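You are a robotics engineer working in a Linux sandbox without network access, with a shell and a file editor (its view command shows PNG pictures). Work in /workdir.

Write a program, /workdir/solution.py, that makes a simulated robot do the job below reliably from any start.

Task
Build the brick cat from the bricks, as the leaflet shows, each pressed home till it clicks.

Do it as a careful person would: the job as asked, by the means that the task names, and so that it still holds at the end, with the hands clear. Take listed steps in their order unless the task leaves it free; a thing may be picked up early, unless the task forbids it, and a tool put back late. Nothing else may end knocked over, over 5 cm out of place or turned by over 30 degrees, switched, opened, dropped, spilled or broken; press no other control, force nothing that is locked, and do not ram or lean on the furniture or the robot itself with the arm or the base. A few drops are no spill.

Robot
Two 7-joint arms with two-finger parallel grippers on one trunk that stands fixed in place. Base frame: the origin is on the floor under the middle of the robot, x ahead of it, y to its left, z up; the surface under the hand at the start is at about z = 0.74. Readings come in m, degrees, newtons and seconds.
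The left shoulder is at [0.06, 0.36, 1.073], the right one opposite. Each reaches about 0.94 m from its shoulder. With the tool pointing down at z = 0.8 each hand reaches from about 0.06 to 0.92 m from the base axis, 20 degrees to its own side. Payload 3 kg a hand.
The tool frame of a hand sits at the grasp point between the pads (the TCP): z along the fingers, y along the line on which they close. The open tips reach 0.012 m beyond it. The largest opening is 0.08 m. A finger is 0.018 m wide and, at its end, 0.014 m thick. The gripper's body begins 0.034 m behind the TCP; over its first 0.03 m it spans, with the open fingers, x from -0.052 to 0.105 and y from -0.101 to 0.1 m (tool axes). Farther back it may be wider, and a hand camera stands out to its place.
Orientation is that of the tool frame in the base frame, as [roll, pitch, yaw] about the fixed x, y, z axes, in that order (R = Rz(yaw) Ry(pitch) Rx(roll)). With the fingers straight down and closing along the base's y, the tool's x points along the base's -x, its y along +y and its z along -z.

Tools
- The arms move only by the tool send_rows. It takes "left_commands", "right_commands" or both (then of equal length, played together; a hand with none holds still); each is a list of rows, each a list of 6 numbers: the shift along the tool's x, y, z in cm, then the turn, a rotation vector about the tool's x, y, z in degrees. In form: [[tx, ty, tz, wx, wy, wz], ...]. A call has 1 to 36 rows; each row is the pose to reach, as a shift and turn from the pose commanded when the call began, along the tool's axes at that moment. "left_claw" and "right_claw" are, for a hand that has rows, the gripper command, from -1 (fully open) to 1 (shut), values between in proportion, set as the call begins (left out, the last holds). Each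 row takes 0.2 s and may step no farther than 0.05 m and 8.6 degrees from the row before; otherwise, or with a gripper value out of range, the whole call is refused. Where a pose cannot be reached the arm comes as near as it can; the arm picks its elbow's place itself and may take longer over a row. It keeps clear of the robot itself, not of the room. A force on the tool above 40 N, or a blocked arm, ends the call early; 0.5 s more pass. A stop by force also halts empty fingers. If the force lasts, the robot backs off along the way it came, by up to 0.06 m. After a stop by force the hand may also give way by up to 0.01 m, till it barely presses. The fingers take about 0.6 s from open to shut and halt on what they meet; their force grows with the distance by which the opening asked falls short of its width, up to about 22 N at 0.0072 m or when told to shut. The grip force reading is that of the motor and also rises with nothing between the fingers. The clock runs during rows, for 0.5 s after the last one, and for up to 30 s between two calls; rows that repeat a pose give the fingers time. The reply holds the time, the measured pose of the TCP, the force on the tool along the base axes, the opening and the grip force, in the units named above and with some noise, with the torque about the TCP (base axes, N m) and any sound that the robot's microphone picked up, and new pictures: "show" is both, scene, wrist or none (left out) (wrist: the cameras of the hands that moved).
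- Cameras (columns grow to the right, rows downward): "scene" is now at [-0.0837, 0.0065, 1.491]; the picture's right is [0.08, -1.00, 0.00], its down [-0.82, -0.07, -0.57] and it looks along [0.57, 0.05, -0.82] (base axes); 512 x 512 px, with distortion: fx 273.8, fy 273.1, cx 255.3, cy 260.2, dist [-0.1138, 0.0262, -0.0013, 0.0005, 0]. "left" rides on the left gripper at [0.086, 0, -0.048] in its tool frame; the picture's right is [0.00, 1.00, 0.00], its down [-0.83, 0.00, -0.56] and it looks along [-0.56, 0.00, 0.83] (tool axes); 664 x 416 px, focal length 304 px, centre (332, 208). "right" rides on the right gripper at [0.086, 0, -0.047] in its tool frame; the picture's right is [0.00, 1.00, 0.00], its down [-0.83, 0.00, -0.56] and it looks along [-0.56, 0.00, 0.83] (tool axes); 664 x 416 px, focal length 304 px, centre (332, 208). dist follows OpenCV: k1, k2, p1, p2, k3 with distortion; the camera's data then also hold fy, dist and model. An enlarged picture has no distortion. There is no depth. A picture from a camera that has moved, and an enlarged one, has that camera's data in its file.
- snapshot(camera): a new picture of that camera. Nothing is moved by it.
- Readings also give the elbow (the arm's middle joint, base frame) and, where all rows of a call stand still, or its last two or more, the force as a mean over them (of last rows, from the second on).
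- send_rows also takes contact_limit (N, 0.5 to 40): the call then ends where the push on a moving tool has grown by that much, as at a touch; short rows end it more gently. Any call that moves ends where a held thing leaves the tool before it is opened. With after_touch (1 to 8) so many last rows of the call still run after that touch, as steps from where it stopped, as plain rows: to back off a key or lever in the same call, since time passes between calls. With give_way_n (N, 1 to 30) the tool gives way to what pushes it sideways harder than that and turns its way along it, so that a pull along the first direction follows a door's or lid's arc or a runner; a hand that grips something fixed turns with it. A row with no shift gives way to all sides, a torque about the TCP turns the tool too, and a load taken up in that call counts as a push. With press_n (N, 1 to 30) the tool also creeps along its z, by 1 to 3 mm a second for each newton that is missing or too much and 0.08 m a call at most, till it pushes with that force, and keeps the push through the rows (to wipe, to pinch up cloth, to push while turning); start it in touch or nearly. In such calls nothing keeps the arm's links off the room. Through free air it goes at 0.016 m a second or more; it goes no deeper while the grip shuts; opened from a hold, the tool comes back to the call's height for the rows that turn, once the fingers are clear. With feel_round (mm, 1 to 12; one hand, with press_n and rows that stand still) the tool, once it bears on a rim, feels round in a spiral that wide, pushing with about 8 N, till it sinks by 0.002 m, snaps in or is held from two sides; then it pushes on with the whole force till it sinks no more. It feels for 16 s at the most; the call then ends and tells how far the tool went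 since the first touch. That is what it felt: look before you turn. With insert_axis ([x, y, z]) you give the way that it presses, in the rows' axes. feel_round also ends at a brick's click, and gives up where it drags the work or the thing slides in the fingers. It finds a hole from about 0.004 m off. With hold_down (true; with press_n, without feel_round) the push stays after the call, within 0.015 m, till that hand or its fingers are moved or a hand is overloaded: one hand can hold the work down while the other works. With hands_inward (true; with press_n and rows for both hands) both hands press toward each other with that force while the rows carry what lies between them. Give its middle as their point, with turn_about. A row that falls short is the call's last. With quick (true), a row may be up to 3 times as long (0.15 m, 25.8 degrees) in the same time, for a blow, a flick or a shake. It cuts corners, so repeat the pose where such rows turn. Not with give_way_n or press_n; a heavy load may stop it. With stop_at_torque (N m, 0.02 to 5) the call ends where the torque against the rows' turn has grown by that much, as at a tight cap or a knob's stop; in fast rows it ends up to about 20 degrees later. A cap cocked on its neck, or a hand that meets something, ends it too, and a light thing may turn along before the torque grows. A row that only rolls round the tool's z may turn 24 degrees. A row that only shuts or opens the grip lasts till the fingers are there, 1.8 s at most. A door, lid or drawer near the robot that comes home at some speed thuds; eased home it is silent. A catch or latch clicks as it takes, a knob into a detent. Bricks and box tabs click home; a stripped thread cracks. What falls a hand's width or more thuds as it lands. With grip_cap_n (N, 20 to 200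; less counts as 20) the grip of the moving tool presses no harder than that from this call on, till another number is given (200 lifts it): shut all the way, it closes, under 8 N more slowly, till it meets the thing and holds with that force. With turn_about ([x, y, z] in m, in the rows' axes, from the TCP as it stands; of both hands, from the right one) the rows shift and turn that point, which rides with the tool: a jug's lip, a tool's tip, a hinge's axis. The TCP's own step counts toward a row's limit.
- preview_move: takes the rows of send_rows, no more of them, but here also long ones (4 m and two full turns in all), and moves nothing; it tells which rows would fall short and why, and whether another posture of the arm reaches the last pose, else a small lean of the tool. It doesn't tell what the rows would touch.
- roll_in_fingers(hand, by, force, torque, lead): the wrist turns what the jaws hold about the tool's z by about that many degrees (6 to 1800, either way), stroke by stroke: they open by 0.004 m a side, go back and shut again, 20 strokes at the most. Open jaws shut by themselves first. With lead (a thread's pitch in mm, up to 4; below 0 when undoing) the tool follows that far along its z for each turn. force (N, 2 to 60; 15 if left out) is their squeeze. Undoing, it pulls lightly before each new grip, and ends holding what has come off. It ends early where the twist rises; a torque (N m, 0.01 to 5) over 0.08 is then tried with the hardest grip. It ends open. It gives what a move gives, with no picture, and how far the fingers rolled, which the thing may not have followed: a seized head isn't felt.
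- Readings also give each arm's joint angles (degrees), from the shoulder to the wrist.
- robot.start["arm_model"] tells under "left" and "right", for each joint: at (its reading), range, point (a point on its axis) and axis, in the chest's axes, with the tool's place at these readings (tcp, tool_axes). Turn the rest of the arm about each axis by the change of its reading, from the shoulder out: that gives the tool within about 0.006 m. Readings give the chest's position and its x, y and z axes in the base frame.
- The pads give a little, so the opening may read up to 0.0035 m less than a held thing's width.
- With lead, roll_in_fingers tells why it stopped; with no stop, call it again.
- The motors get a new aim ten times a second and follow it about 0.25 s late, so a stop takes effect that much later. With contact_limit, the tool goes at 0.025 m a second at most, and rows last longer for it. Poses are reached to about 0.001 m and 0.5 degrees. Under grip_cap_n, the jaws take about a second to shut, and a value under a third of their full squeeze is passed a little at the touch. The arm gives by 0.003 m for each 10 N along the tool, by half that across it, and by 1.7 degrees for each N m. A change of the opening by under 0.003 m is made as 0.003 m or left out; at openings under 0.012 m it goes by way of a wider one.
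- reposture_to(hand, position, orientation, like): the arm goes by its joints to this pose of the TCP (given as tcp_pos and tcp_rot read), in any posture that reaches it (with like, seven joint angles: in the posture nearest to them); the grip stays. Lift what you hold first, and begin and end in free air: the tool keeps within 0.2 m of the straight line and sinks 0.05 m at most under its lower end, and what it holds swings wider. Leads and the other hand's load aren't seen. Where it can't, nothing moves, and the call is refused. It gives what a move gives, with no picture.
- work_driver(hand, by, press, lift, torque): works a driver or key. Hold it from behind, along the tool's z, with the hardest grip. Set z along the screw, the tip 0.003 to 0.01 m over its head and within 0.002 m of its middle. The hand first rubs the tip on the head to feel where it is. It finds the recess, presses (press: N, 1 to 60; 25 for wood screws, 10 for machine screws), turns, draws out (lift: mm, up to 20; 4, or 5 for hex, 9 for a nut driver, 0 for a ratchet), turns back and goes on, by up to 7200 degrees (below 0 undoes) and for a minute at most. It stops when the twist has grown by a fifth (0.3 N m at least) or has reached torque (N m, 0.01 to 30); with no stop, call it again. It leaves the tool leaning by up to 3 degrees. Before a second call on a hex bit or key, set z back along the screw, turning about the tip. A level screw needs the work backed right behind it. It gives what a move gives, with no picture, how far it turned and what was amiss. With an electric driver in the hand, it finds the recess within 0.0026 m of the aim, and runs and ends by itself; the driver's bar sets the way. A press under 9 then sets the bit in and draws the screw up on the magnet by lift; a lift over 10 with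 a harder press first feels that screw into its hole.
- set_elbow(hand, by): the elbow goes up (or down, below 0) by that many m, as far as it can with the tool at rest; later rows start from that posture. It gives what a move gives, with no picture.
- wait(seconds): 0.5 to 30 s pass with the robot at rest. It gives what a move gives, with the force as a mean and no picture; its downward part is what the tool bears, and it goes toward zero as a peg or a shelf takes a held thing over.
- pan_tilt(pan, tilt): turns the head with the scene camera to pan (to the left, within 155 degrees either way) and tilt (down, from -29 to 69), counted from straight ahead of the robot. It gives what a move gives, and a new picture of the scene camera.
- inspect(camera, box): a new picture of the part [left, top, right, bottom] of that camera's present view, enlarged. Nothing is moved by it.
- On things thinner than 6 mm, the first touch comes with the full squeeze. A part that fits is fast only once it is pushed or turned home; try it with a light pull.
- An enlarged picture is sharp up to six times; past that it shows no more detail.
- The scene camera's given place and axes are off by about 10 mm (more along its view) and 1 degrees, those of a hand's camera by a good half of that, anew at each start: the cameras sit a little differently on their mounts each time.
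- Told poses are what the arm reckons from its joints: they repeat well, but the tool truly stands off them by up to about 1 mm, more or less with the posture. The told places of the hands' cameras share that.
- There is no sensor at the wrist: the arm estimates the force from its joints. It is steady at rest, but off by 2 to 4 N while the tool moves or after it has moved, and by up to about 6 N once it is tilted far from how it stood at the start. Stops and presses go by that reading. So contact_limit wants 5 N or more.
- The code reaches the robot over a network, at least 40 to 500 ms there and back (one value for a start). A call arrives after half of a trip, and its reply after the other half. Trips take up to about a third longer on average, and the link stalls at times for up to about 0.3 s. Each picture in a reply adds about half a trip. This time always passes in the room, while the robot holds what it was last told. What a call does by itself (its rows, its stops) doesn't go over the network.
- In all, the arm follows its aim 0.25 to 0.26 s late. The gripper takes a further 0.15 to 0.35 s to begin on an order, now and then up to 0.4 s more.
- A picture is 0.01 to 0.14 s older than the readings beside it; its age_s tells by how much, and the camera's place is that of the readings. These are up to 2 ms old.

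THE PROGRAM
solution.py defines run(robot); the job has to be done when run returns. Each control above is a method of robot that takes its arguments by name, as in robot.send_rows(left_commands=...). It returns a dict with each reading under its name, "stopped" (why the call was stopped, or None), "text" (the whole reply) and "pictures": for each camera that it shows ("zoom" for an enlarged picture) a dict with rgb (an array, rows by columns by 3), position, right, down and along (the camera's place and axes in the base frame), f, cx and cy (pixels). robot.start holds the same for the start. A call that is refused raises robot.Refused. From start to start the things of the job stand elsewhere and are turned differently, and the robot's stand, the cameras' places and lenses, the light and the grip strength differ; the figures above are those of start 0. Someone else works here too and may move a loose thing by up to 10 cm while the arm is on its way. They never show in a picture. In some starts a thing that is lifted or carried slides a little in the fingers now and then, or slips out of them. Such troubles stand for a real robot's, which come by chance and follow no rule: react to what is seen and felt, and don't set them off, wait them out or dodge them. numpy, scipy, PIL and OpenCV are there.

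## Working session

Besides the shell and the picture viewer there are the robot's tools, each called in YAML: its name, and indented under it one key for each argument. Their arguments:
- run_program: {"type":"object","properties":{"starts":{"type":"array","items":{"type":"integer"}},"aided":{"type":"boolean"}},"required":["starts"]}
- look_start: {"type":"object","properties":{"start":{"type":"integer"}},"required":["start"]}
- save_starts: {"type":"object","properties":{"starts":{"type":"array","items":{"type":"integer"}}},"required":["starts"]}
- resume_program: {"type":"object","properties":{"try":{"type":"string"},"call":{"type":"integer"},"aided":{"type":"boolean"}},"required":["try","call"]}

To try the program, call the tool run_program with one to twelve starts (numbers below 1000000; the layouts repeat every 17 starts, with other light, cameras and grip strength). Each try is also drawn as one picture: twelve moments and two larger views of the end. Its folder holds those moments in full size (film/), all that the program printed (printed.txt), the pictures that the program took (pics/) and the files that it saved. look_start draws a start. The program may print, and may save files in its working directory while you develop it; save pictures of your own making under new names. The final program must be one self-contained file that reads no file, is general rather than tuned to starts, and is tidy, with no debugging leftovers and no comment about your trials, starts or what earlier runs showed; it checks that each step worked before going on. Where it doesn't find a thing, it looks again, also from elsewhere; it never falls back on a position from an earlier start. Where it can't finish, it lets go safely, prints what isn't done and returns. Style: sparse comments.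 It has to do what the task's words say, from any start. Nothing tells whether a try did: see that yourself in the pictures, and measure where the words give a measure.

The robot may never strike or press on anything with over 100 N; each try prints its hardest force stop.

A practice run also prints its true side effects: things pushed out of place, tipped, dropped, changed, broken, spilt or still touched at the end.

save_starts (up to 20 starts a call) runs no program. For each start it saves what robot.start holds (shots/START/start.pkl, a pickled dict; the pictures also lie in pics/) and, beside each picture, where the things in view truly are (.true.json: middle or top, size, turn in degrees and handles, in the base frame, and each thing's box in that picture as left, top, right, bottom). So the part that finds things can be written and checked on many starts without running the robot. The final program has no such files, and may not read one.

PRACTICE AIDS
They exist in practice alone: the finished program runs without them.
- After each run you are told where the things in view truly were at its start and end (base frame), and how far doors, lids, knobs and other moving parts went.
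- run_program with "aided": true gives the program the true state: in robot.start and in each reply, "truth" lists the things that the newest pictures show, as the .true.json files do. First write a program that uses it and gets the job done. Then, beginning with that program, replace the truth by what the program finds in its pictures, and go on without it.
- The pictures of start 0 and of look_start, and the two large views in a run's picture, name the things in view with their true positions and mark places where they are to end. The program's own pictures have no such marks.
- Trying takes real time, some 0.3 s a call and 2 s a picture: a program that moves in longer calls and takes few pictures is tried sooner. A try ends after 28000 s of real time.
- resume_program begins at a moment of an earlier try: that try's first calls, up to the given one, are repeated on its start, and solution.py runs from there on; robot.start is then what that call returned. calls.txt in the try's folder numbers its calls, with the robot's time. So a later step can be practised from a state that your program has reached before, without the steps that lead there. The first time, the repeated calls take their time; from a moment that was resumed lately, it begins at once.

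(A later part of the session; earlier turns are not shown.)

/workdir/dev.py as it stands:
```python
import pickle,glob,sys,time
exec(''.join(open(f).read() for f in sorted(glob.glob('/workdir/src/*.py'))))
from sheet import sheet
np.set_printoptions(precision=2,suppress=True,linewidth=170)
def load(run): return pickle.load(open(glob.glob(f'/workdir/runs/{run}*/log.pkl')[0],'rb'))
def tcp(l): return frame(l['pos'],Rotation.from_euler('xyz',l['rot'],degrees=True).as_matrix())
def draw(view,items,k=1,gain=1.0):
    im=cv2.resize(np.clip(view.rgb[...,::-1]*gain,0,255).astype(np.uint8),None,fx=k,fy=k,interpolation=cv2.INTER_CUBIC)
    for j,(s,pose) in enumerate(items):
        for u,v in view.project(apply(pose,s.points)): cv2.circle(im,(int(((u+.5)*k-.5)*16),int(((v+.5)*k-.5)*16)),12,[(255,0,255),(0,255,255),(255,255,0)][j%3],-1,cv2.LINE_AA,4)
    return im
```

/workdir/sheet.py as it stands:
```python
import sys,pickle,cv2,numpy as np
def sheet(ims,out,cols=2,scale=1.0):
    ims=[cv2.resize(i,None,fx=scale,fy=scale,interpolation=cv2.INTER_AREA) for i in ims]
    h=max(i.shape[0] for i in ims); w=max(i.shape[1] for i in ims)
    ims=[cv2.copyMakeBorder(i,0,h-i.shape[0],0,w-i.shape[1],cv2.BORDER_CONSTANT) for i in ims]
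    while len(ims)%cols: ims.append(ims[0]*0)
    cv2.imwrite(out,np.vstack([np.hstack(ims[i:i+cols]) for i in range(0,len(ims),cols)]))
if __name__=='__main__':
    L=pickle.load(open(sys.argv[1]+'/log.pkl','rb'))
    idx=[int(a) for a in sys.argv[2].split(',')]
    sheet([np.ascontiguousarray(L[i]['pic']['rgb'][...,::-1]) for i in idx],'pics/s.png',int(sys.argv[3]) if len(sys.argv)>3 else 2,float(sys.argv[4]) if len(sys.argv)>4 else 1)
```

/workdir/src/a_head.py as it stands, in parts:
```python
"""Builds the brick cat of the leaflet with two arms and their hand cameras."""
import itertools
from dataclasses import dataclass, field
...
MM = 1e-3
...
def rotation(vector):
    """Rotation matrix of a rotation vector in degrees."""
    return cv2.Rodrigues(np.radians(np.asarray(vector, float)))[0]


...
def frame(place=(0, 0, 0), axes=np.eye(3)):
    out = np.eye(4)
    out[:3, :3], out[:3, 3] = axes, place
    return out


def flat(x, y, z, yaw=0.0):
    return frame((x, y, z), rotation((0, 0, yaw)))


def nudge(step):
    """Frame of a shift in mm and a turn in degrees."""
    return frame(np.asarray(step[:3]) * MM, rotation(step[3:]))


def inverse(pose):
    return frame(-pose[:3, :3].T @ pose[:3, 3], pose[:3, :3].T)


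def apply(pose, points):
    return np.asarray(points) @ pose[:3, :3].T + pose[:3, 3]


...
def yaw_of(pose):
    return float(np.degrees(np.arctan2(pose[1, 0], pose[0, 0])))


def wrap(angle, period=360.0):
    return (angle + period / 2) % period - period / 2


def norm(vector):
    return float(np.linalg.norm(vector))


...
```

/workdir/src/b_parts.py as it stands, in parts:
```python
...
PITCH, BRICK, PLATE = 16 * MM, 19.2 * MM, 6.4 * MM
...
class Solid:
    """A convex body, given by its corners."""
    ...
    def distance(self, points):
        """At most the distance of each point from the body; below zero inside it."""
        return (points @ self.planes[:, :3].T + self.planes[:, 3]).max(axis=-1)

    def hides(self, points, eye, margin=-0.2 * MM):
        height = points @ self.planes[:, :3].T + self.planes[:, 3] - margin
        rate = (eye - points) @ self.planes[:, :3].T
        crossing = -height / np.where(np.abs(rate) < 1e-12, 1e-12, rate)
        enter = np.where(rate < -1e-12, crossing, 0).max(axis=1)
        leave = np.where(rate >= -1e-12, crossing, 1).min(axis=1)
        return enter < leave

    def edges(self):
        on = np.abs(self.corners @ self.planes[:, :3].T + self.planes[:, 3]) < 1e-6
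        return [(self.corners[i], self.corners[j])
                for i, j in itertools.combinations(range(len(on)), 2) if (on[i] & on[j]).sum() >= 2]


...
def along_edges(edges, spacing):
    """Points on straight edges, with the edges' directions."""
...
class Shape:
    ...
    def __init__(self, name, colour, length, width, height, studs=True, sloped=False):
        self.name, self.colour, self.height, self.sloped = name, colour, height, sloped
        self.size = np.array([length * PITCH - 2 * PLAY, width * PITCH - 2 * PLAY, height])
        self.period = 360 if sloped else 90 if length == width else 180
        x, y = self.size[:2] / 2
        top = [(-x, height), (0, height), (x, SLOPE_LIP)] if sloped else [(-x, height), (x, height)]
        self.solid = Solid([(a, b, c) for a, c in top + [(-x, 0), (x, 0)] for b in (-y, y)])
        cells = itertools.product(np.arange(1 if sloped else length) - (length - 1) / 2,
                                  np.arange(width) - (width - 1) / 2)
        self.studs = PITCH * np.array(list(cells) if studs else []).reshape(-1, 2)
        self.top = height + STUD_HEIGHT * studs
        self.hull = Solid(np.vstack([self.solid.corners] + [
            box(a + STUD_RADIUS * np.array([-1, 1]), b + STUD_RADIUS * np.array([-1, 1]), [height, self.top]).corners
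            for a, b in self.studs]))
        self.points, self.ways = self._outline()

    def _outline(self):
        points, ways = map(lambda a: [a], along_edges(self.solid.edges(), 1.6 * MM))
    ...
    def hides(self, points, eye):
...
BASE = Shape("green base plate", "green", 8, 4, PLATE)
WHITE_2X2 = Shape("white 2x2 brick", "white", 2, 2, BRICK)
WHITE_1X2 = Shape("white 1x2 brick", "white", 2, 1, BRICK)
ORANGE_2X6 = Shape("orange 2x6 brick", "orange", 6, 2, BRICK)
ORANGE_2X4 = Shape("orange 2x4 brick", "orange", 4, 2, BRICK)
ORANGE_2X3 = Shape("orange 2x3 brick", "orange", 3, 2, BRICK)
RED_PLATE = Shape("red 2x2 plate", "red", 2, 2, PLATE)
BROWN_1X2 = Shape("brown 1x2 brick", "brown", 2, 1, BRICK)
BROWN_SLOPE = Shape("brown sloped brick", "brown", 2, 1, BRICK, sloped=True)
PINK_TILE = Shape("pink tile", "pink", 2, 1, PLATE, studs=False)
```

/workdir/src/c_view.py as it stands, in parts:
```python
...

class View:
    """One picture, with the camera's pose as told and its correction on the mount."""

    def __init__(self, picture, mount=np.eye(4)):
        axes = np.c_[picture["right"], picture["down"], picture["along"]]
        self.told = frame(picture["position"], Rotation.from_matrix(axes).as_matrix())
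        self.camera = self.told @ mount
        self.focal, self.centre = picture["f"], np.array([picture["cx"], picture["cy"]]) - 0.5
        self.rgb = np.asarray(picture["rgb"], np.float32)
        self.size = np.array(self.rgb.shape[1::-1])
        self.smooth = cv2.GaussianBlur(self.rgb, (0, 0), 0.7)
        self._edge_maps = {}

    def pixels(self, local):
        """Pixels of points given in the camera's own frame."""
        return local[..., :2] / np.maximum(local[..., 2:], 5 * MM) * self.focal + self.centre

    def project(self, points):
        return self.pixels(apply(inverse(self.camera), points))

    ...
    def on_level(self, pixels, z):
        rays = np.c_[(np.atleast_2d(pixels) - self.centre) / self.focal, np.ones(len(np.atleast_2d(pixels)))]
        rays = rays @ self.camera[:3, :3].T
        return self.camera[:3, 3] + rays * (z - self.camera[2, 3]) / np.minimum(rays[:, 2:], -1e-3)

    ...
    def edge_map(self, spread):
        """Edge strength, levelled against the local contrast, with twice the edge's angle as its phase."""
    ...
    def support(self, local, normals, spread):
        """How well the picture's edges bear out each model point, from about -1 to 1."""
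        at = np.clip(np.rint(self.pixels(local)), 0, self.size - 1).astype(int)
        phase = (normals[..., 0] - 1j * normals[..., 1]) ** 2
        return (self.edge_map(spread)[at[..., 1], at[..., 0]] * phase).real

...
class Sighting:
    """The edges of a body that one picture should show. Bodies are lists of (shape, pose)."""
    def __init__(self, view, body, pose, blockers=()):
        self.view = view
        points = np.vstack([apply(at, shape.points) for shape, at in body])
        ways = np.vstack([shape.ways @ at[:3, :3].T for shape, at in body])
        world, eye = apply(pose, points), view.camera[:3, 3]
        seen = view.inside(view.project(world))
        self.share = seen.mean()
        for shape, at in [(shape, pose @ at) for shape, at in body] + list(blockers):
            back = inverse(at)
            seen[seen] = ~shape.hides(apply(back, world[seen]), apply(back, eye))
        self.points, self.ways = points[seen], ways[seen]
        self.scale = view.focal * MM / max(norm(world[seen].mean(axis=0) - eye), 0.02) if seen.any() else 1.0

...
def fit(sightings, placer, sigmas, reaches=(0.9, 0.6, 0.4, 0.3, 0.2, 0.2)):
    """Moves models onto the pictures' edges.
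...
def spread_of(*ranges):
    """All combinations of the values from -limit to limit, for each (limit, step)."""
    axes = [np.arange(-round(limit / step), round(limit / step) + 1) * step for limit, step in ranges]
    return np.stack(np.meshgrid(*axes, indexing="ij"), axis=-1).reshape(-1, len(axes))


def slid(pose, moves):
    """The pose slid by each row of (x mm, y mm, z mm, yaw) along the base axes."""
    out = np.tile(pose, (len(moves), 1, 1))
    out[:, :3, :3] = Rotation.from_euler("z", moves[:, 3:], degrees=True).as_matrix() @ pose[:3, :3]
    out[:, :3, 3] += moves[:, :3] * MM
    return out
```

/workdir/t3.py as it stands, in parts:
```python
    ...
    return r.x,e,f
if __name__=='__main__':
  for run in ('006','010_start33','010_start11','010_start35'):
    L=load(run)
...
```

View /workdir/pics/s.png

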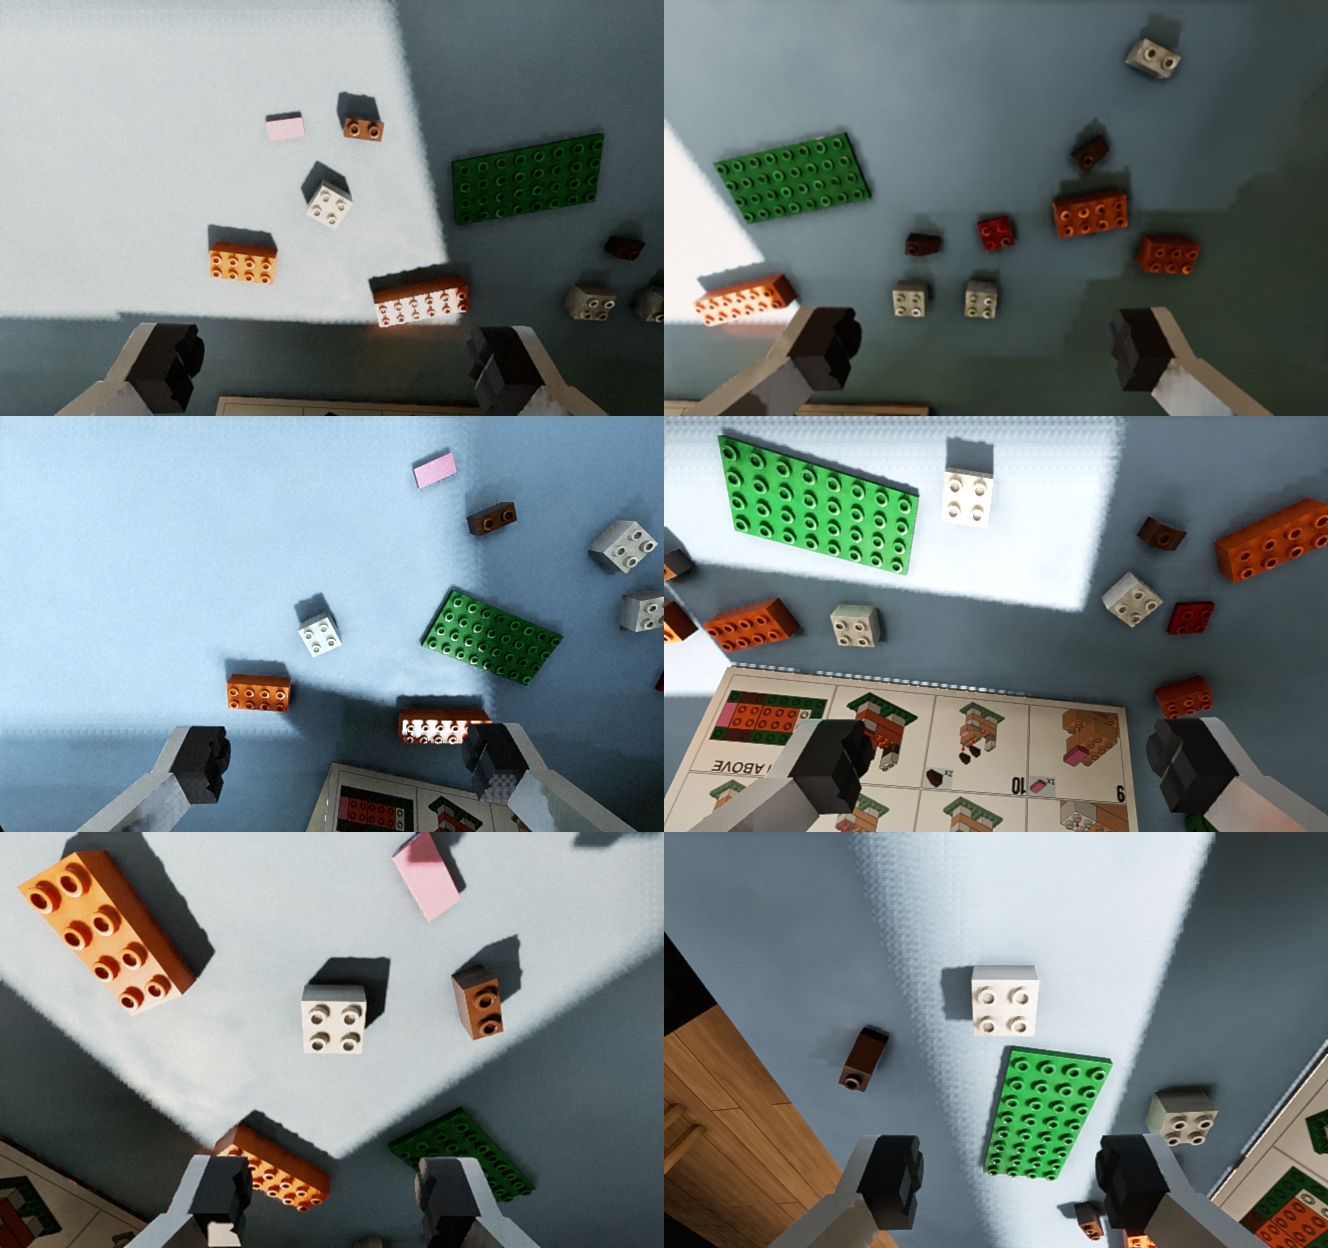

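```bash
cd /workdir; python3 - <<'E'
s=open('src/c_view.py').read()
s=s.replace('''    """One picture, with the camera's pose as told and its correction on the mount."""

    def __init__(self, picture, mount=np.eye(4)):
        axes = np.c_[picture["right"], picture["down"], picture["along"]]
        self.told = frame(picture["position"], Rotation.from_matrix(axes).as_matrix())
        self.camera = self.told @ mount
''','''    """One picture of a hand's camera, with the pose of that hand and the fingers that stand in view."""

    def __init__(self, picture, tool, mount, opening):
        self.tool, self.camera = tool, tool @ mount
        self.fingers = [(solid, tool) for solid in finger_solids(opening, 1.5 * MM)]
''')
s=s.replace("        self.share = seen.mean()\n","")
s=s.replace("+ list(blockers):","+ list(blockers) + view.fingers:")
s=s.replace('''class View:''','''def told_camera(picture):
    axes = np.c_[picture["right"], picture["down"], picture["along"]]
    return frame(picture["position"], Rotation.from_matrix(axes).as_matrix())


class View:''')
open('src/c_view.py','w').write(s)
E
cat >> src/b_parts.py <<'E'

LEAFLET_WIDTH, LEAFLET_DEPTH, LEAFLET_HEIGHT = 0.42, 0.193, 0.265


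class Leaflet:
    """The folded card. Its printed face leans back from y = 0 and shows a grid of pictures."""

    def __init__(self):
        half, ridge = LEAFLET_WIDTH / 2, np.array([0, LEAFLET_DEPTH / 2, LEAFLET_HEIGHT])
        self.hull = Solid([(x, y, z) for x in (-half, half) for _, y, z in (0 * ridge, ridge, (0, LEAFLET_DEPTH, 0))])
        self.hides = self.hull.hides

        def at(across, up):
            return np.array([across * half, 0, 0]) + up * ridge
        lines = [(at(a, 0), at(a, 1)) for a in (-1, 1)] + [(at(-1, u), at(1, u)) for u in (0, 1)]
        lines += [(at(a, 0.03), at(a, 0.89)) for a in (-0.48, 0, 0.48)]
        lines += [(at(-0.96, u), at(0.96, u)) for u in (0.317, 0.61, 0.895)]
        self.points, self.ways = along_edges(lines, 6 * MM)


LEAFLET = Leaflet()

TIP = 12 * MM


def finger_solids(opening, grow=0.0):
    """Pads and shanks of both fingers in the tool frame, grown on all but their gripping side."""
    solids = []
    for side in (-1, 1):
        def level(z, half, inner, outer):
            return [(x * (half * MM + grow), side * (opening / 2 + y), z)
                    for x in (-1, 1) for y in (inner * MM, outer * MM + grow)]
        solids.append(Solid(level(TIP + grow, 9, 0, 14) + level(-7 * MM, 9, 0, 17)))
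        solids.append(Solid(level(-6 * MM, 9.5, 4, 18) + level(-34 * MM, 11, 6, 30)))
    return solids
E
cat > src/d_find.py <<'E'


# ---------------------------------------------------------------- finding things

@dataclass(eq=False)
class Piece:
    shape: Shape
    pose: np.ndarray
    score: float = 0.0
    weight: float = 0.0

    @property
    def place(self):
        return self.pose[:3, 3]

    def overlaps(self, other, by=2 * MM):
        return any(a.shape.hull.distance(apply(inverse(a.pose) @ b.pose, b.shape.inner)).min() < -by
                   for a, b in ((self, other), (other, self)))


def colour_masks(view):
    red, green, blue = cv2.GaussianBlur(view.rgb, (0, 0), 1.2).transpose(2, 0, 1)
    total = red + green + blue + 18
    warmth, tint = (red - blue) / total, (green - (red + blue) / 2) / total
    masks = {"green": tint > 0.11,
             "red": (warmth > 0.17) & (-tint > 0.32 * warmth),
             "orange": (warmth > 0.15) & (-tint <= 0.32 * warmth) & (tint < 0.08),
             "pink": (tint < -0.012) & (warmth <= 0.22) & (-tint > 0.45 * warmth) & (warmth > -0.03) & (total > 150)}
    masks["white"] = ~np.any(list(masks.values()), axis=0) & (warmth > -0.045)
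    masks["brown"] = masks["orange"] | (masks["white"] & (total < 120))
    return masks


def silhouette(view, shape, pose, grow=0):
    mask = np.zeros(view.rgb.shape[:2], np.uint8)
    outline = cv2.convexHull(np.clip(view.project(apply(pose, shape.hull.corners)), -3000, 3000).astype(np.int32))
    cv2.fillConvexPoly(mask, outline, 1)
    if grow:
        cv2.polylines(mask, [outline], True, 1, 2 * int(grow) + 1)
    return mask > 0


def has_colour(view, shape, pose):
    inside = silhouette(view, shape, pose)
    if inside.sum() < 30:
        return False
    share = view.colours[shape.colour][inside].mean()
    if shape.colour in ("white", "brown"):
        around = silhouette(view, shape, pose, 0.6 * np.sqrt(inside.sum())) & ~inside
        light = view.rgb.mean(axis=2)
        pale = np.percentile(light[inside], 70) > 0.72 * np.median(light[around])
        plain = view.colours["orange"][inside].mean() < 0.45
        return share > 0.25 and (pale and plain) == (shape.colour == "white")
    return share > 0.25


def settle(view, body, pose, blockers=(), stages=((3, 1, 6, 2),)):
    """Finds a body that lies on the table near the pose. Stages are (mm, step, degrees, step)."""
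    for far, step, turn, turn_step in stages:
        poses = slid(pose, spread_of((far, step), (far, step), (0, 1), (turn, turn_step)))
        pose = poses[Sighting(view, body, pose, blockers).scores(poses, 0.7 * step, 160).argmax()]
    sight, back = Sighting(view, body, pose, blockers), inverse(view.camera)
    x, _ = fit([sight], lambda x: [back @ slid(pose, x[None])[0]], (3, 3, 0.5, 5), (0.8, 0.5, 0.3, 0.3))
    pose = slid(pose, x[None])[0]
    return pose, sight.score(pose), len(sight.points)


def stud_map(view, z, region, step):
    """How much each point of a level grid looks like the top of a stud."""
    xs, ys = (np.arange(low, high, step) for low, high in region)
    grid = np.stack([*np.meshgrid(xs, ys, indexing="ij"), np.full((len(xs), len(ys)), z)], axis=-1)
    pixels, back = view.project(grid), inverse(view.camera)
    at = np.clip(pixels, 0, view.size - 1).astype(int)
    spread = 0.35 * step * view.focal / max(view.camera[2, 3] - z, 0.05) / 1.2
    busy = cv2.blur(np.abs(view.edge_map(spread)), (7, 7))
    worth = view.inside(pixels) & (busy[at[..., 1], at[..., 0]] > 0.12)
    ring = BROWN_SLOPE.points[:, 2] > BRICK + MM
    points = (BROWN_SLOPE.points[ring] - (*BROWN_SLOPE.studs[0], BROWN_SLOPE.top))
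    local = apply(back, grid[worth][:, None] + points).astype(np.float32)
    normals = view.normals(local, (BROWN_SLOPE.ways[ring] @ back[:3, :3].T).astype(np.float32))
    out = np.zeros(grid.shape[:2], np.float32)
    out[worth] = view.support(local, normals, spread).mean(axis=1)
    return out


def peaks(image, size, least, most):
    tops = np.argwhere((image >= cv2.dilate(image, np.ones((size, size)))) & (image > least))
    return tops[np.argsort(-image[tuple(tops.T)])[:most]]


def stud_guesses(view, shapes, table, region, step=1.25 * MM):
    """Poses at which a shape's pattern of studs fits the picture."""
    maps = {top: cv2.dilate(stud_map(view, table + top, region, step), np.ones((2, 2)))
            for top in {shape.top for shape in shapes}}
    corner = np.array([region[0][0], region[1][0]])
    for shape in shapes:
        studs = maps[shape.top]
        spots = np.argwhere(studs > 0.12)
        if not len(spots):
            continue
        padded = np.pad(studs, 110)
        yaws = np.arange(0, min(shape.period, 180), min(12, 0.12 / norm(shape.size[:2] / 2)))
        best, best_yaw = np.zeros_like(studs), np.zeros_like(studs)
        for yaw in yaws if len(shape.studs) > 1 else [0]:
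            offsets = shape.studs - shape.studs.mean(axis=0)
            offsets = np.rint(offsets @ rotation((0, 0, yaw))[:2, :2].T / step).astype(int)
            total = sum(padded[110 + i:110 + i + studs.shape[0], 110 + j:110 + j + studs.shape[1]] for i, j in offsets)
            best_yaw[total > best], best = yaw, np.maximum(best, total)
        colour = cv2.blur(view.colours[shape.colour].astype(np.float32), (15, 15))
        tops = peaks(best / len(shape.studs), 9, 0.15, 400)
        places = np.c_[corner + (tops - 0.5) * step, np.full(len(tops), table + shape.height)]
        at = np.clip(view.project(places), 0, view.size - 1).astype(int)
        for top, place in itertools.compress(zip(tops, places), colour[at[:, 1], at[:, 0]] > 0.03):
            turns = np.arange(0, 360, 6) if shape.sloped else [best_yaw[tuple(top)]]
            yield shape, [flat(*place[:2], table, yaw) @ flat(*-shape.studs.mean(axis=0), 0) for yaw in turns]


def colour_patches(view, colour, z, covered):
    """The middles, at height z, of the patches of a colour that nothing known accounts for."""
    mask = cv2.morphologyEx((view.colours[colour] & ~covered).astype(np.uint8), cv2.MORPH_OPEN, np.ones((3, 3)))
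    _, _, stats, centres = cv2.connectedComponentsWithStats(cv2.morphologyEx(mask, cv2.MORPH_CLOSE, np.ones((5, 5))))
    for stat, centre in zip(stats[1:], centres[1:]):
        place = view.on_level(centre, z)[0]
        area = stat[cv2.CC_STAT_AREA] * (norm(place - view.camera[:3, 3]) / view.focal / MM) ** 2
        if 100 < area < 9000:
            yield place


def find_pieces(view, shapes, table, region, known=()):
    """All parts of these shapes that stand upright on the table. Known things are (shape, pose)."""
    def is_free(place):
        inside = all(low < value < high for value, (low, high) in zip(place, region))
        points = np.array([[place[0], place[1], table + 5 * MM], [place[0], place[1], table + 15 * MM]])
        return inside and not any(shape.hides(apply(inverse(at), points), apply(inverse(at), view.camera[:3, 3])).all()
                                  for shape, at in list(known) + view.fingers)

    rough = []
    for shape, poses in stud_guesses(view, [shape for shape in shapes if len(shape.studs)], table, region):
        if is_free(poses[0][:3, 3]):
            sights = [Sighting(view, [(shape, np.eye(4))], pose, known) for pose in poses[::10]]
            scores = np.concatenate([sight.scores(poses[10 * i:10 * i + 10], 0.8) for i, sight in enumerate(sights)])
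            if scores.max() > 0.15:
                rough.append(Piece(shape, poses[scores.argmax()], scores.max()))
    rough.sort(key=lambda piece: -piece.score)
    guesses = [(piece.shape, piece.pose, ((2, 1, 6, 3),)) for shape in shapes
               for piece in [piece for piece in rough if piece.shape is shape][:12]]
    if PINK_TILE in shapes:
        guesses += [(PINK_TILE, flat(*place[:2], table, yaw), ((8, 2, 30, 6), (2, 1, 6, 3))) for yaw in (0, 60, 120)
                    for place in colour_patches(view, "pink", table + PLATE, np.zeros(view.rgb.shape[:2], bool))
                    if is_free(place)]
    found = []
    for shape, pose, stages in guesses:
        pose, score, count = settle(view, [(shape, np.eye(4))], pose, known, stages)
        if score > 0.3 and count > 0.4 * len(shape.points) and has_colour(view, shape, pose):
            found.append(Piece(shape, pose, score, (score - 0.25) * count))
    return sift(found)


def sift(pieces):
    """Of pieces that take up the same room, keeps the one with the most evidence."""
    kept = []
    for piece in sorted(pieces, key=lambda piece: -piece.weight):
        if not any(piece.overlaps(other) for other in kept):
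            kept.append(piece)
    return kept


def find_leaflet(views, table):
    """The pose of the leaflet, which faces the robot from behind the bricks, and how well it fits."""
    pose, body = flat(0.94, 0, table, -90), [(LEAFLET, np.eye(4))]
    for far, wide, step, turn, turn_step in ((180, 280, 10, 36, 3), (12, 12, 3, 3, 1), (3, 3, 1, 1, 0.5)):
        poses = slid(pose, spread_of((far, step), (wide, step), (0, 1), (turn, turn_step)))
        scores = 0
        for view in views:
            sight = Sighting(view, body, pose)
            sight.points, sight.ways = LEAFLET.points, LEAFLET.ways
            sight.scale = view.focal * MM / norm(pose[:3, 3] - view.camera[:3, 3])
            scores = scores + sight.scores(poses, 0.6 * step, 130 if step > 5 else None) / len(views)
        pose = poses[scores.argmax()]
    return pose, float(scores.max())
E
python3 - <<'E'
s=open('/workdir/src/b_parts.py').read()
s=s.replace("        self.points, self.ways = self._outline()\n","        self.points, self.ways = self._outline()\n        self.inner = np.array(list(itertools.product(*(np.arange(-a + 4 * MM, a, 7.8 * MM) for a in (x, y)), [3 * MM])))\n")
open('/workdir/src/b_parts.py','w').write(s)
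s=open('/workdir/src/c_view.py').read()
s=s.replace("        self._edge_maps = {}\n","        self._edge_maps = {}\n\n    @functools.cached_property\n    def colours(self):\n        return colour_masks(self)\n")
open('/workdir/src/c_view.py','w').write(s)
s=open('/workdir/src/a_head.py').read()
s=s.replace("import itertools","import functools\nimport itertools")
open('/workdir/src/a_head.py','w').write(s)
E
cat >> dev.py <<'E'
NOM=frame((.086,0,-.048),Rotation.from_euler('zyx',[90,-34.22,0],degrees=True).as_matrix())
SH={'green base plate':BASE,'white two-by-two brick':WHITE_2X2,'white one-by-two brick':WHITE_1X2,'orange two-by-six brick':ORANGE_2X6,'orange two-by-four brick':ORANGE_2X4,'orange two-by-three brick':ORANGE_2X3,'red two-by-two building plate':RED_PLATE,'brown one-by-two brick':BROWN_1X2,'brown one-by-two sloped brick':BROWN_SLOPE,'pink one-by-two building tile':PINK_TILE}
def mk(l,M=np.eye(4)): return View(l['pic'],tcp(l),NOM@M,l['opening'])
def truth(s):
    import json; T={}
    for k in range(s%17,37,17):
        for c in ('scene','left','right'):
            for t in json.load(open(f'/workdir/shots/{k}/pics/000_{c}.true.json'))['things']: T[t['name'],tuple(t['centre'])]=t
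    return list(T.values())
E
cat > t4.py <<'E'
from dev import *
MT={('010_start33','left'):[-2.46,1.43,8.37,.21,.02,-.06],('010_start33','right'):[-3.76,.43,-5.2,.24,-.31,.54],('010_start11','left'):[4.58,2.76,.22,.09,-.31,.05],('010_start11','right'):[-.76,-2.51,8.36,-.47,-.13,-.53],('010_start35','left'):[-3.94,6.82,11.53,-.28,0,.14],('010_start35','right'):[-1.44,-.14,9.31,.6,-.52,-.4]}
REG=((.48,1.0),(-.45,.5))
def check(found,T,v):
    out=[];used=set()
    for p in found:
        c=[t for t in T if SH.get(t['name']) is p.shape and norm(np.subtract(t['centre'][:2],p.place[:2]))<.006]
        dy=wrap(yaw_of(p.pose)-c[0]['yaw']-180*p.shape.sloped,p.shape.period) if c else 0
        if c and abs(dy)<6: used.add(id(c[0])); out.append(f'{p.score:.2f}')
        else: out.append(f'FALSE({p.shape.name} {p.place[:2]} {p.score:.2f} w{p.weight:.0f} {dy:.0f})')
    for t in T:
        if t['name'] in SH and id(t) not in used:
            sh=SH[t['name']]; P=flat(*t['centre'][:2],.74,t['yaw']+180*sh.sloped); n=len(Sighting(v,[(sh,np.eye(4))],P).points)/len(sh.points)
            if n>.5:
                P,sc,_=settle(v,[(sh,np.eye(4))],P); out.append(f"MISS({sh.name} {n:.2f} sc{sc:.2f} col{has_colour(v,sh,P)})")
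    return ' '.join(out)
if __name__=='__main__':
  ims=[]
  for (run,h),m in MT.items():
    T=truth(int(run[9:])); lf=[t for t in T if t['name']=='leaflet']
    lf=lf[0] if lf else dict(centre=[1.085,-.121],yaw=-93)
    LP=flat(*lf['centre'][:2],.74,lf['yaw'])@flat(0,-.0965,0)
    for l in load(run):
        if l['hand']!=h or l['tag'] not in('survey','pre'): continue
        v=mk(l,nudge(m)); t=time.time(); f=find_pieces(v,list(SH.values()),.74,REG,[(LEAFLET,LP)])
        print(run[4:],h,l['tag'],f'{time.time()-t:.1f}s',check(f,T,v))
        if run=='010_start35' and l['tag']=='survey':
            im=draw(v,[(Sighting(v,[(p.shape,np.eye(4))],p.pose),p.pose) for p in f]+[(LEAFLET,LP)])
            for s,at in v.fingers:
                for a,b in s.edges(): cv2.line(im,*[tuple(int(q) for q in v.project(apply(at,z))) for z in (a,b)],(0,255,0))
            ims.append(im)
  sheet(ims,'pics/s.png')
E
python3 t4.py
```

```text
start33 left survey 4.6s 0.62 0.75 0.64 0.69 0.65 0.59 0.70 0.68 FALSE(brown sloped brick [0.72 0.19] 0.69 w68 179) FALSE(brown sloped brick [0.65 0.15] 0.68 w67 179) FALSE(red 2x2 plate [0.95 0.29] 0.32 w16 0) MISS(orange 2x3 brick 0.81 sc0.45 colFalse) MISS(brown sloped brick 0.84 sc0.40 colTrue) MISS(brown sloped brick 0.84 sc0.31 colTrue)
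start33 left survey 4.0s 0.68 0.59 0.89 0.82 0.87 FALSE(brown sloped brick [0.65 0.15] 0.74 w80 179) 0.55 FALSE(brown sloped brick [0.71 0.19] 0.63 w63 -179) FALSE(brown sloped brick [0.92 0.27] 0.37 w12 0) MISS(brown sloped brick 0.79 sc0.48 colTrue) MISS(brown sloped brick 0.79 sc0.30 colTrue)
start33 left pre 2.8s 0.73 0.77 0.86 0.54 0.71 0.74 FALSE(brown 1x2 brick [0.65 0.15] 0.53 w36 0) MISS(brown sloped brick 0.53 sc0.26 colTrue)
start33 left pre 3.1s 0.74 0.79 0.70 FALSE(orange 2x4 brick [ 0.84 -0.05] 0.54 w108 0) FALSE(brown sloped brick [0.65 0.15] 0.79 w79 180) FALSE(brown sloped brick [0.71 0.19] 0.61 w55 -180) 0.56 0.58 MISS(orange 2x6 brick 0.51 sc0.53 colTrue) MISS(brown sloped brick 0.75 sc0.45 colTrue) MISS(brown sloped brick 0.84 sc0.26 colTrue)
start33 left pre 2.5s 0.75 0.72 0.72 FALSE(brown sloped brick [0.65 0.15] 0.75 w76 180) 0.63 FALSE(brown sloped brick [0.71 0.19] 0.68 w57 -180) 0.82 MISS(brown sloped brick 0.84 sc0.37 colTrue) MISS(brown sloped brick 0.75 sc0.39 colTrue)
start33 right survey 4.0s 0.59 0.66 0.71 0.59 0.73 0.99 0.67 FALSE(orange 2x6 brick [ 0.84 -0.05] 0.38 w45 0) MISS(orange 2x6 brick 0.58 sc0.46 colTrue)
start33 right survey 3.7s 0.55 0.69 0.82 0.72 0.57 0.66 FALSE(orange 2x3 brick [ 0.84 -0.08] 0.43 w58 0) MISS(orange 2x6 brick 0.84 sc0.50 colTrue)
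start33 right pre 3.2s 0.73 FALSE(orange 2x3 brick [ 0.79 -0.26] 0.91 w132 0) 0.68 FALSE(brown sloped brick [ 0.48 -0.21] 0.66 w51 0) FALSE(brown sloped brick [ 0.61 -0.05] 0.49 w35 0) MISS(brown 1x2 brick 0.79 sc0.55 colTrue)
start33 right pre 2.7s 0.74 0.66 0.59 0.73 0.91 FALSE(brown sloped brick [0.71 0.19] 0.58 w43 178) MISS(brown sloped brick 0.74 sc0.30 colTrue)
start33 right pre 2.4s 0.72 0.58 1.01 0.68 0.61 0.54 FALSE(brown sloped brick [0.71 0.19] 0.50 w32 178) MISS(brown sloped brick 0.74 sc0.20 colTrue)
start11 left survey 4.8s 0.62 0.54 0.56 FALSE(orange 2x4 brick [ 0.82 -0.08] 0.48 w103 0) 0.65 0.53 0.50 0.52 FALSE(brown sloped brick [0.75 0.11] 0.62 w58 177) FALSE(brown sloped brick [0.66 0.27] 0.59 w56 -179) MISS(orange 2x6 brick 0.84 sc0.45 colTrue) MISS(brown sloped brick 0.84 sc0.21 colTrue) MISS(brown sloped brick 0.79 sc0.36 colTrue) MISS(green base plate 0.91 sc0.62 colTrue) MISS(orange 2x6 brick 0.84 sc0.42 colTrue) MISS(white 2x2 brick 0.75 sc0.52 colTrue) MISS(orange 2x3 brick 0.84 sc0.57 colTrue) MISS(white 1x2 brick 0.82 sc0.63 colTrue) MISS(orange 2x4 brick 0.86 sc0.55 colTrue)
start11 left survey 5.0s 0.71 0.59 0.47 0.55 0.57 0.53 0.49 FALSE(brown sloped brick [0.75 0.11] 0.58 w54 180) FALSE(brown sloped brick [0.66 0.27] 0.42 w28 180) MISS(brown sloped brick 0.80 sc0.33 colTrue) MISS(brown sloped brick 0.79 sc0.21 colTrue) MISS(green base plate 0.91 sc0.71 colTrue) MISS(orange 2x6 brick 0.86 sc0.48 colTrue) MISS(white 2x2 brick 0.82 sc0.52 colTrue) MISS(orange 2x3 brick 0.79 sc0.55 colTrue) MISS(orange 2x4 brick 0.85 sc0.60 colTrue)
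start11 left pre 3.2s 0.71 0.65 FALSE(brown sloped brick [0.75 0.11] 0.69 w65 179) FALSE(orange 2x4 brick [ 0.81 -0.07] 0.43 w52 0) FALSE(white 1x2 brick [0.81 0.09] 0.52 w39 0) FALSE(brown 1x2 brick [0.72 0.25] 0.40 w24 0) FALSE(white 2x2 brick [0.71 0.01] 0.31 w9 0) MISS(brown sloped brick 0.71 sc0.34 colTrue) MISS(white 2x2 brick 0.81 sc0.65 colTrue)
start11 left pre 3.4s 0.49 0.86 0.70 0.79 FALSE(brown sloped brick [0.75 0.11] 0.72 w63 179) MISS(brown sloped brick 0.76 sc0.50 colTrue) MISS(green base plate 0.77 sc0.49 colTrue) MISS(white 2x2 brick 0.84 sc0.85 colTrue)
start11 left pre 3.5s 0.68 0.71 0.58 FALSE(white 2x2 brick [0.58 0.31] 0.64 w60 0) 0.48 FALSE(brown sloped brick [0.75 0.11] 0.64 w57 177) FALSE(brown sloped brick [0.66 0.27] 0.60 w50 180) MISS(white 1x2 brick 0.68 sc0.73 colTrue) MISS(brown sloped brick 0.67 sc0.22 colTrue) MISS(brown sloped brick 0.76 sc0.44 colTrue) MISS(orange 2x3 brick 0.82 sc0.72 colTrue) MISS(white 1x2 brick 0.65 sc0.73 colTrue) MISS(orange 2x4 brick 0.84 sc0.68 colTrue)
start11 right survey 4.6s 0.64 0.58 0.56 0.51 0.82 0.55 FALSE(orange 2x4 brick [ 0.81 -0.07] 0.36 w49 0) FALSE(brown sloped brick [0.75 0.11] 0.54 w39 179) FALSE(orange 2x3 brick [ 0.82 -0.12] 0.32 w24 0) MISS(orange 2x6 brick 0.80 sc0.48 colTrue) MISS(brown sloped brick 0.76 sc0.33 colFalse) MISS(green base plate 0.91 sc0.64 colTrue) MISS(orange 2x6 brick 0.80 sc0.48 colTrue)
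start11 right survey 4.9s 0.70 0.61 0.49 0.63 0.61 0.69 0.84 0.45 FALSE(brown sloped brick [0.75 0.11] 0.56 w44 179) MISS(brown sloped brick 0.76 sc0.29 colTrue) MISS(green base plate 0.91 sc0.69 colTrue) MISS(orange 2x6 brick 0.80 sc0.49 colTrue) MISS(white 2x2 brick 0.79 sc0.44 colTrue)
start11 right pre 3.6s 0.82 0.55 0.74 0.76 0.82 MISS(orange 2x6 brick 0.58 sc0.58 colTrue)
start11 right pre 3.6s 0.52 0.64 0.76 0.74 0.99 MISS(green base plate 0.85 sc0.52 colTrue) MISS(orange 2x6 brick 0.80 sc0.63 colTrue)
start11 right pre 3.2s 0.60 0.75 FALSE(green base plate [ 0.68 -0.02] 0.42 w121 0) 0.66 0.89 FALSE(brown 1x2 brick [ 0.78 -0.25] 0.45 w29 0) MISS(orange 2x6 brick 0.75 sc0.61 colTrue)
start35 left survey 3.9s 0.63 0.75 0.66 0.74 0.63 0.70 0.82 0.64 0.59 FALSE(brown sloped brick [0.59 0.05] 0.78 w83 -180) FALSE(brown sloped brick [0.71 0.22] 0.69 w72 179) FALSE(pink tile [ 0.57 -0.07] 0.50 w14 0) MISS(brown sloped brick 0.84 sc0.41 colTrue) MISS(brown sloped brick 0.79 sc0.42 colTrue)
start35 left survey 3.5s 0.71 0.76 0.67 0.79 0.72 0.65 0.59 FALSE(brown sloped brick [0.71 0.22] 0.68 w71 179) FALSE(brown 1x2 brick [0.87 0.3 ] 0.41 w22 0) MISS(brown sloped brick 0.79 sc0.32 colTrue)
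start35 left pre 2.6s 0.57 0.75 FALSE(brown sloped brick [0.59 0.05] 0.82 w86 -180) 0.66 FALSE(brown sloped brick [ 0.72 -0.16] 0.36 w17 0) FALSE(brown sloped brick [ 0.73 -0.17] 0.31 w9 0) MISS(brown 1x2 brick 0.79 sc0.48 colTrue) MISS(brown sloped brick 0.75 sc0.54 colTrue)
start35 left pre 2.5s 0.74 FALSE(brown sloped brick [0.59 0.05] 0.78 w71 -180) 0.86 FALSE(brown sloped brick [ 0.51 -0.14] 0.37 w19 0) FALSE(brown sloped brick [ 0.5  -0.05] 0.33 w12 0) MISS(brown sloped brick 0.76 sc0.56 colTrue)
start35 left pre 2.7s FALSE(green base plate [ 0.69 -0.02] 0.50 w273 0) 0.80 FALSE(brown sloped brick [0.71 0.22] 0.80 w81 180) 0.90 0.53 FALSE(brown sloped brick [0.59 0.05] 0.71 w69 -180) FALSE(orange 2x3 brick [0.72 0.28] 0.47 w51 0) FALSE(white 1x2 brick [0.71 0.06] 0.33 w15 0) MISS(green base plate 0.71 sc0.37 colTrue) MISS(brown sloped brick 0.69 sc0.59 colTrue) MISS(brown sloped brick 0.76 sc0.51 colTrue)
start35 right survey 3.7s 0.60 0.65 0.46 0.68 FALSE(brown sloped brick [0.59 0.05] 0.66 w66 -179) FALSE(white 1x2 brick [0.68 0.07] 0.62 w66 0) 0.79 FALSE(white 2x2 brick [ 0.72 -0.17] 0.36 w31 0) MISS(white 2x2 brick 0.79 sc0.52 colTrue) MISS(brown 1x2 brick 0.82 sc0.65 colFalse) MISS(brown sloped brick 0.73 sc0.34 colTrue)
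start35 right survey 3.5s 0.65 0.59 0.70 0.73 FALSE(white 1x2 brick [ 0.73 -0.17] 0.62 w69 0) FALSE(white 1x2 brick [0.68 0.07] 0.62 w68 0) FALSE(white 1x2 brick [0.68 0.08] 0.37 w22 0) MISS(white 2x2 brick 0.83 sc0.51 colTrue) MISS(brown 1x2 brick 0.82 sc0.62 colFalse)
start35 right pre 3.2s 0.50 0.83 FALSE(orange 2x4 brick [ 0.79 -0.22] 0.86 w187 0) 0.76 FALSE(white 1x2 brick [ 0.8  -0.03] 0.50 w23 0) FALSE(pink tile [ 0.57 -0.09] 0.47 w13 0)
start35 right pre 3.2s 0.51 0.82 FALSE(orange 2x4 brick [ 0.79 -0.22] 0.85 w185 0) 0.77 FALSE(white 1x2 brick [ 0.8  -0.03] 0.48 w22 0) FALSE(pink tile [ 0.57 -0.09] 0.45 w12 0)
start35 right pre 2.1s 0.61 0.65 0.92 FALSE(brown sloped brick [0.59 0.05] 0.68 w57 -179) MISS(brown sloped brick 0.74 sc0.34 colTrue)
```

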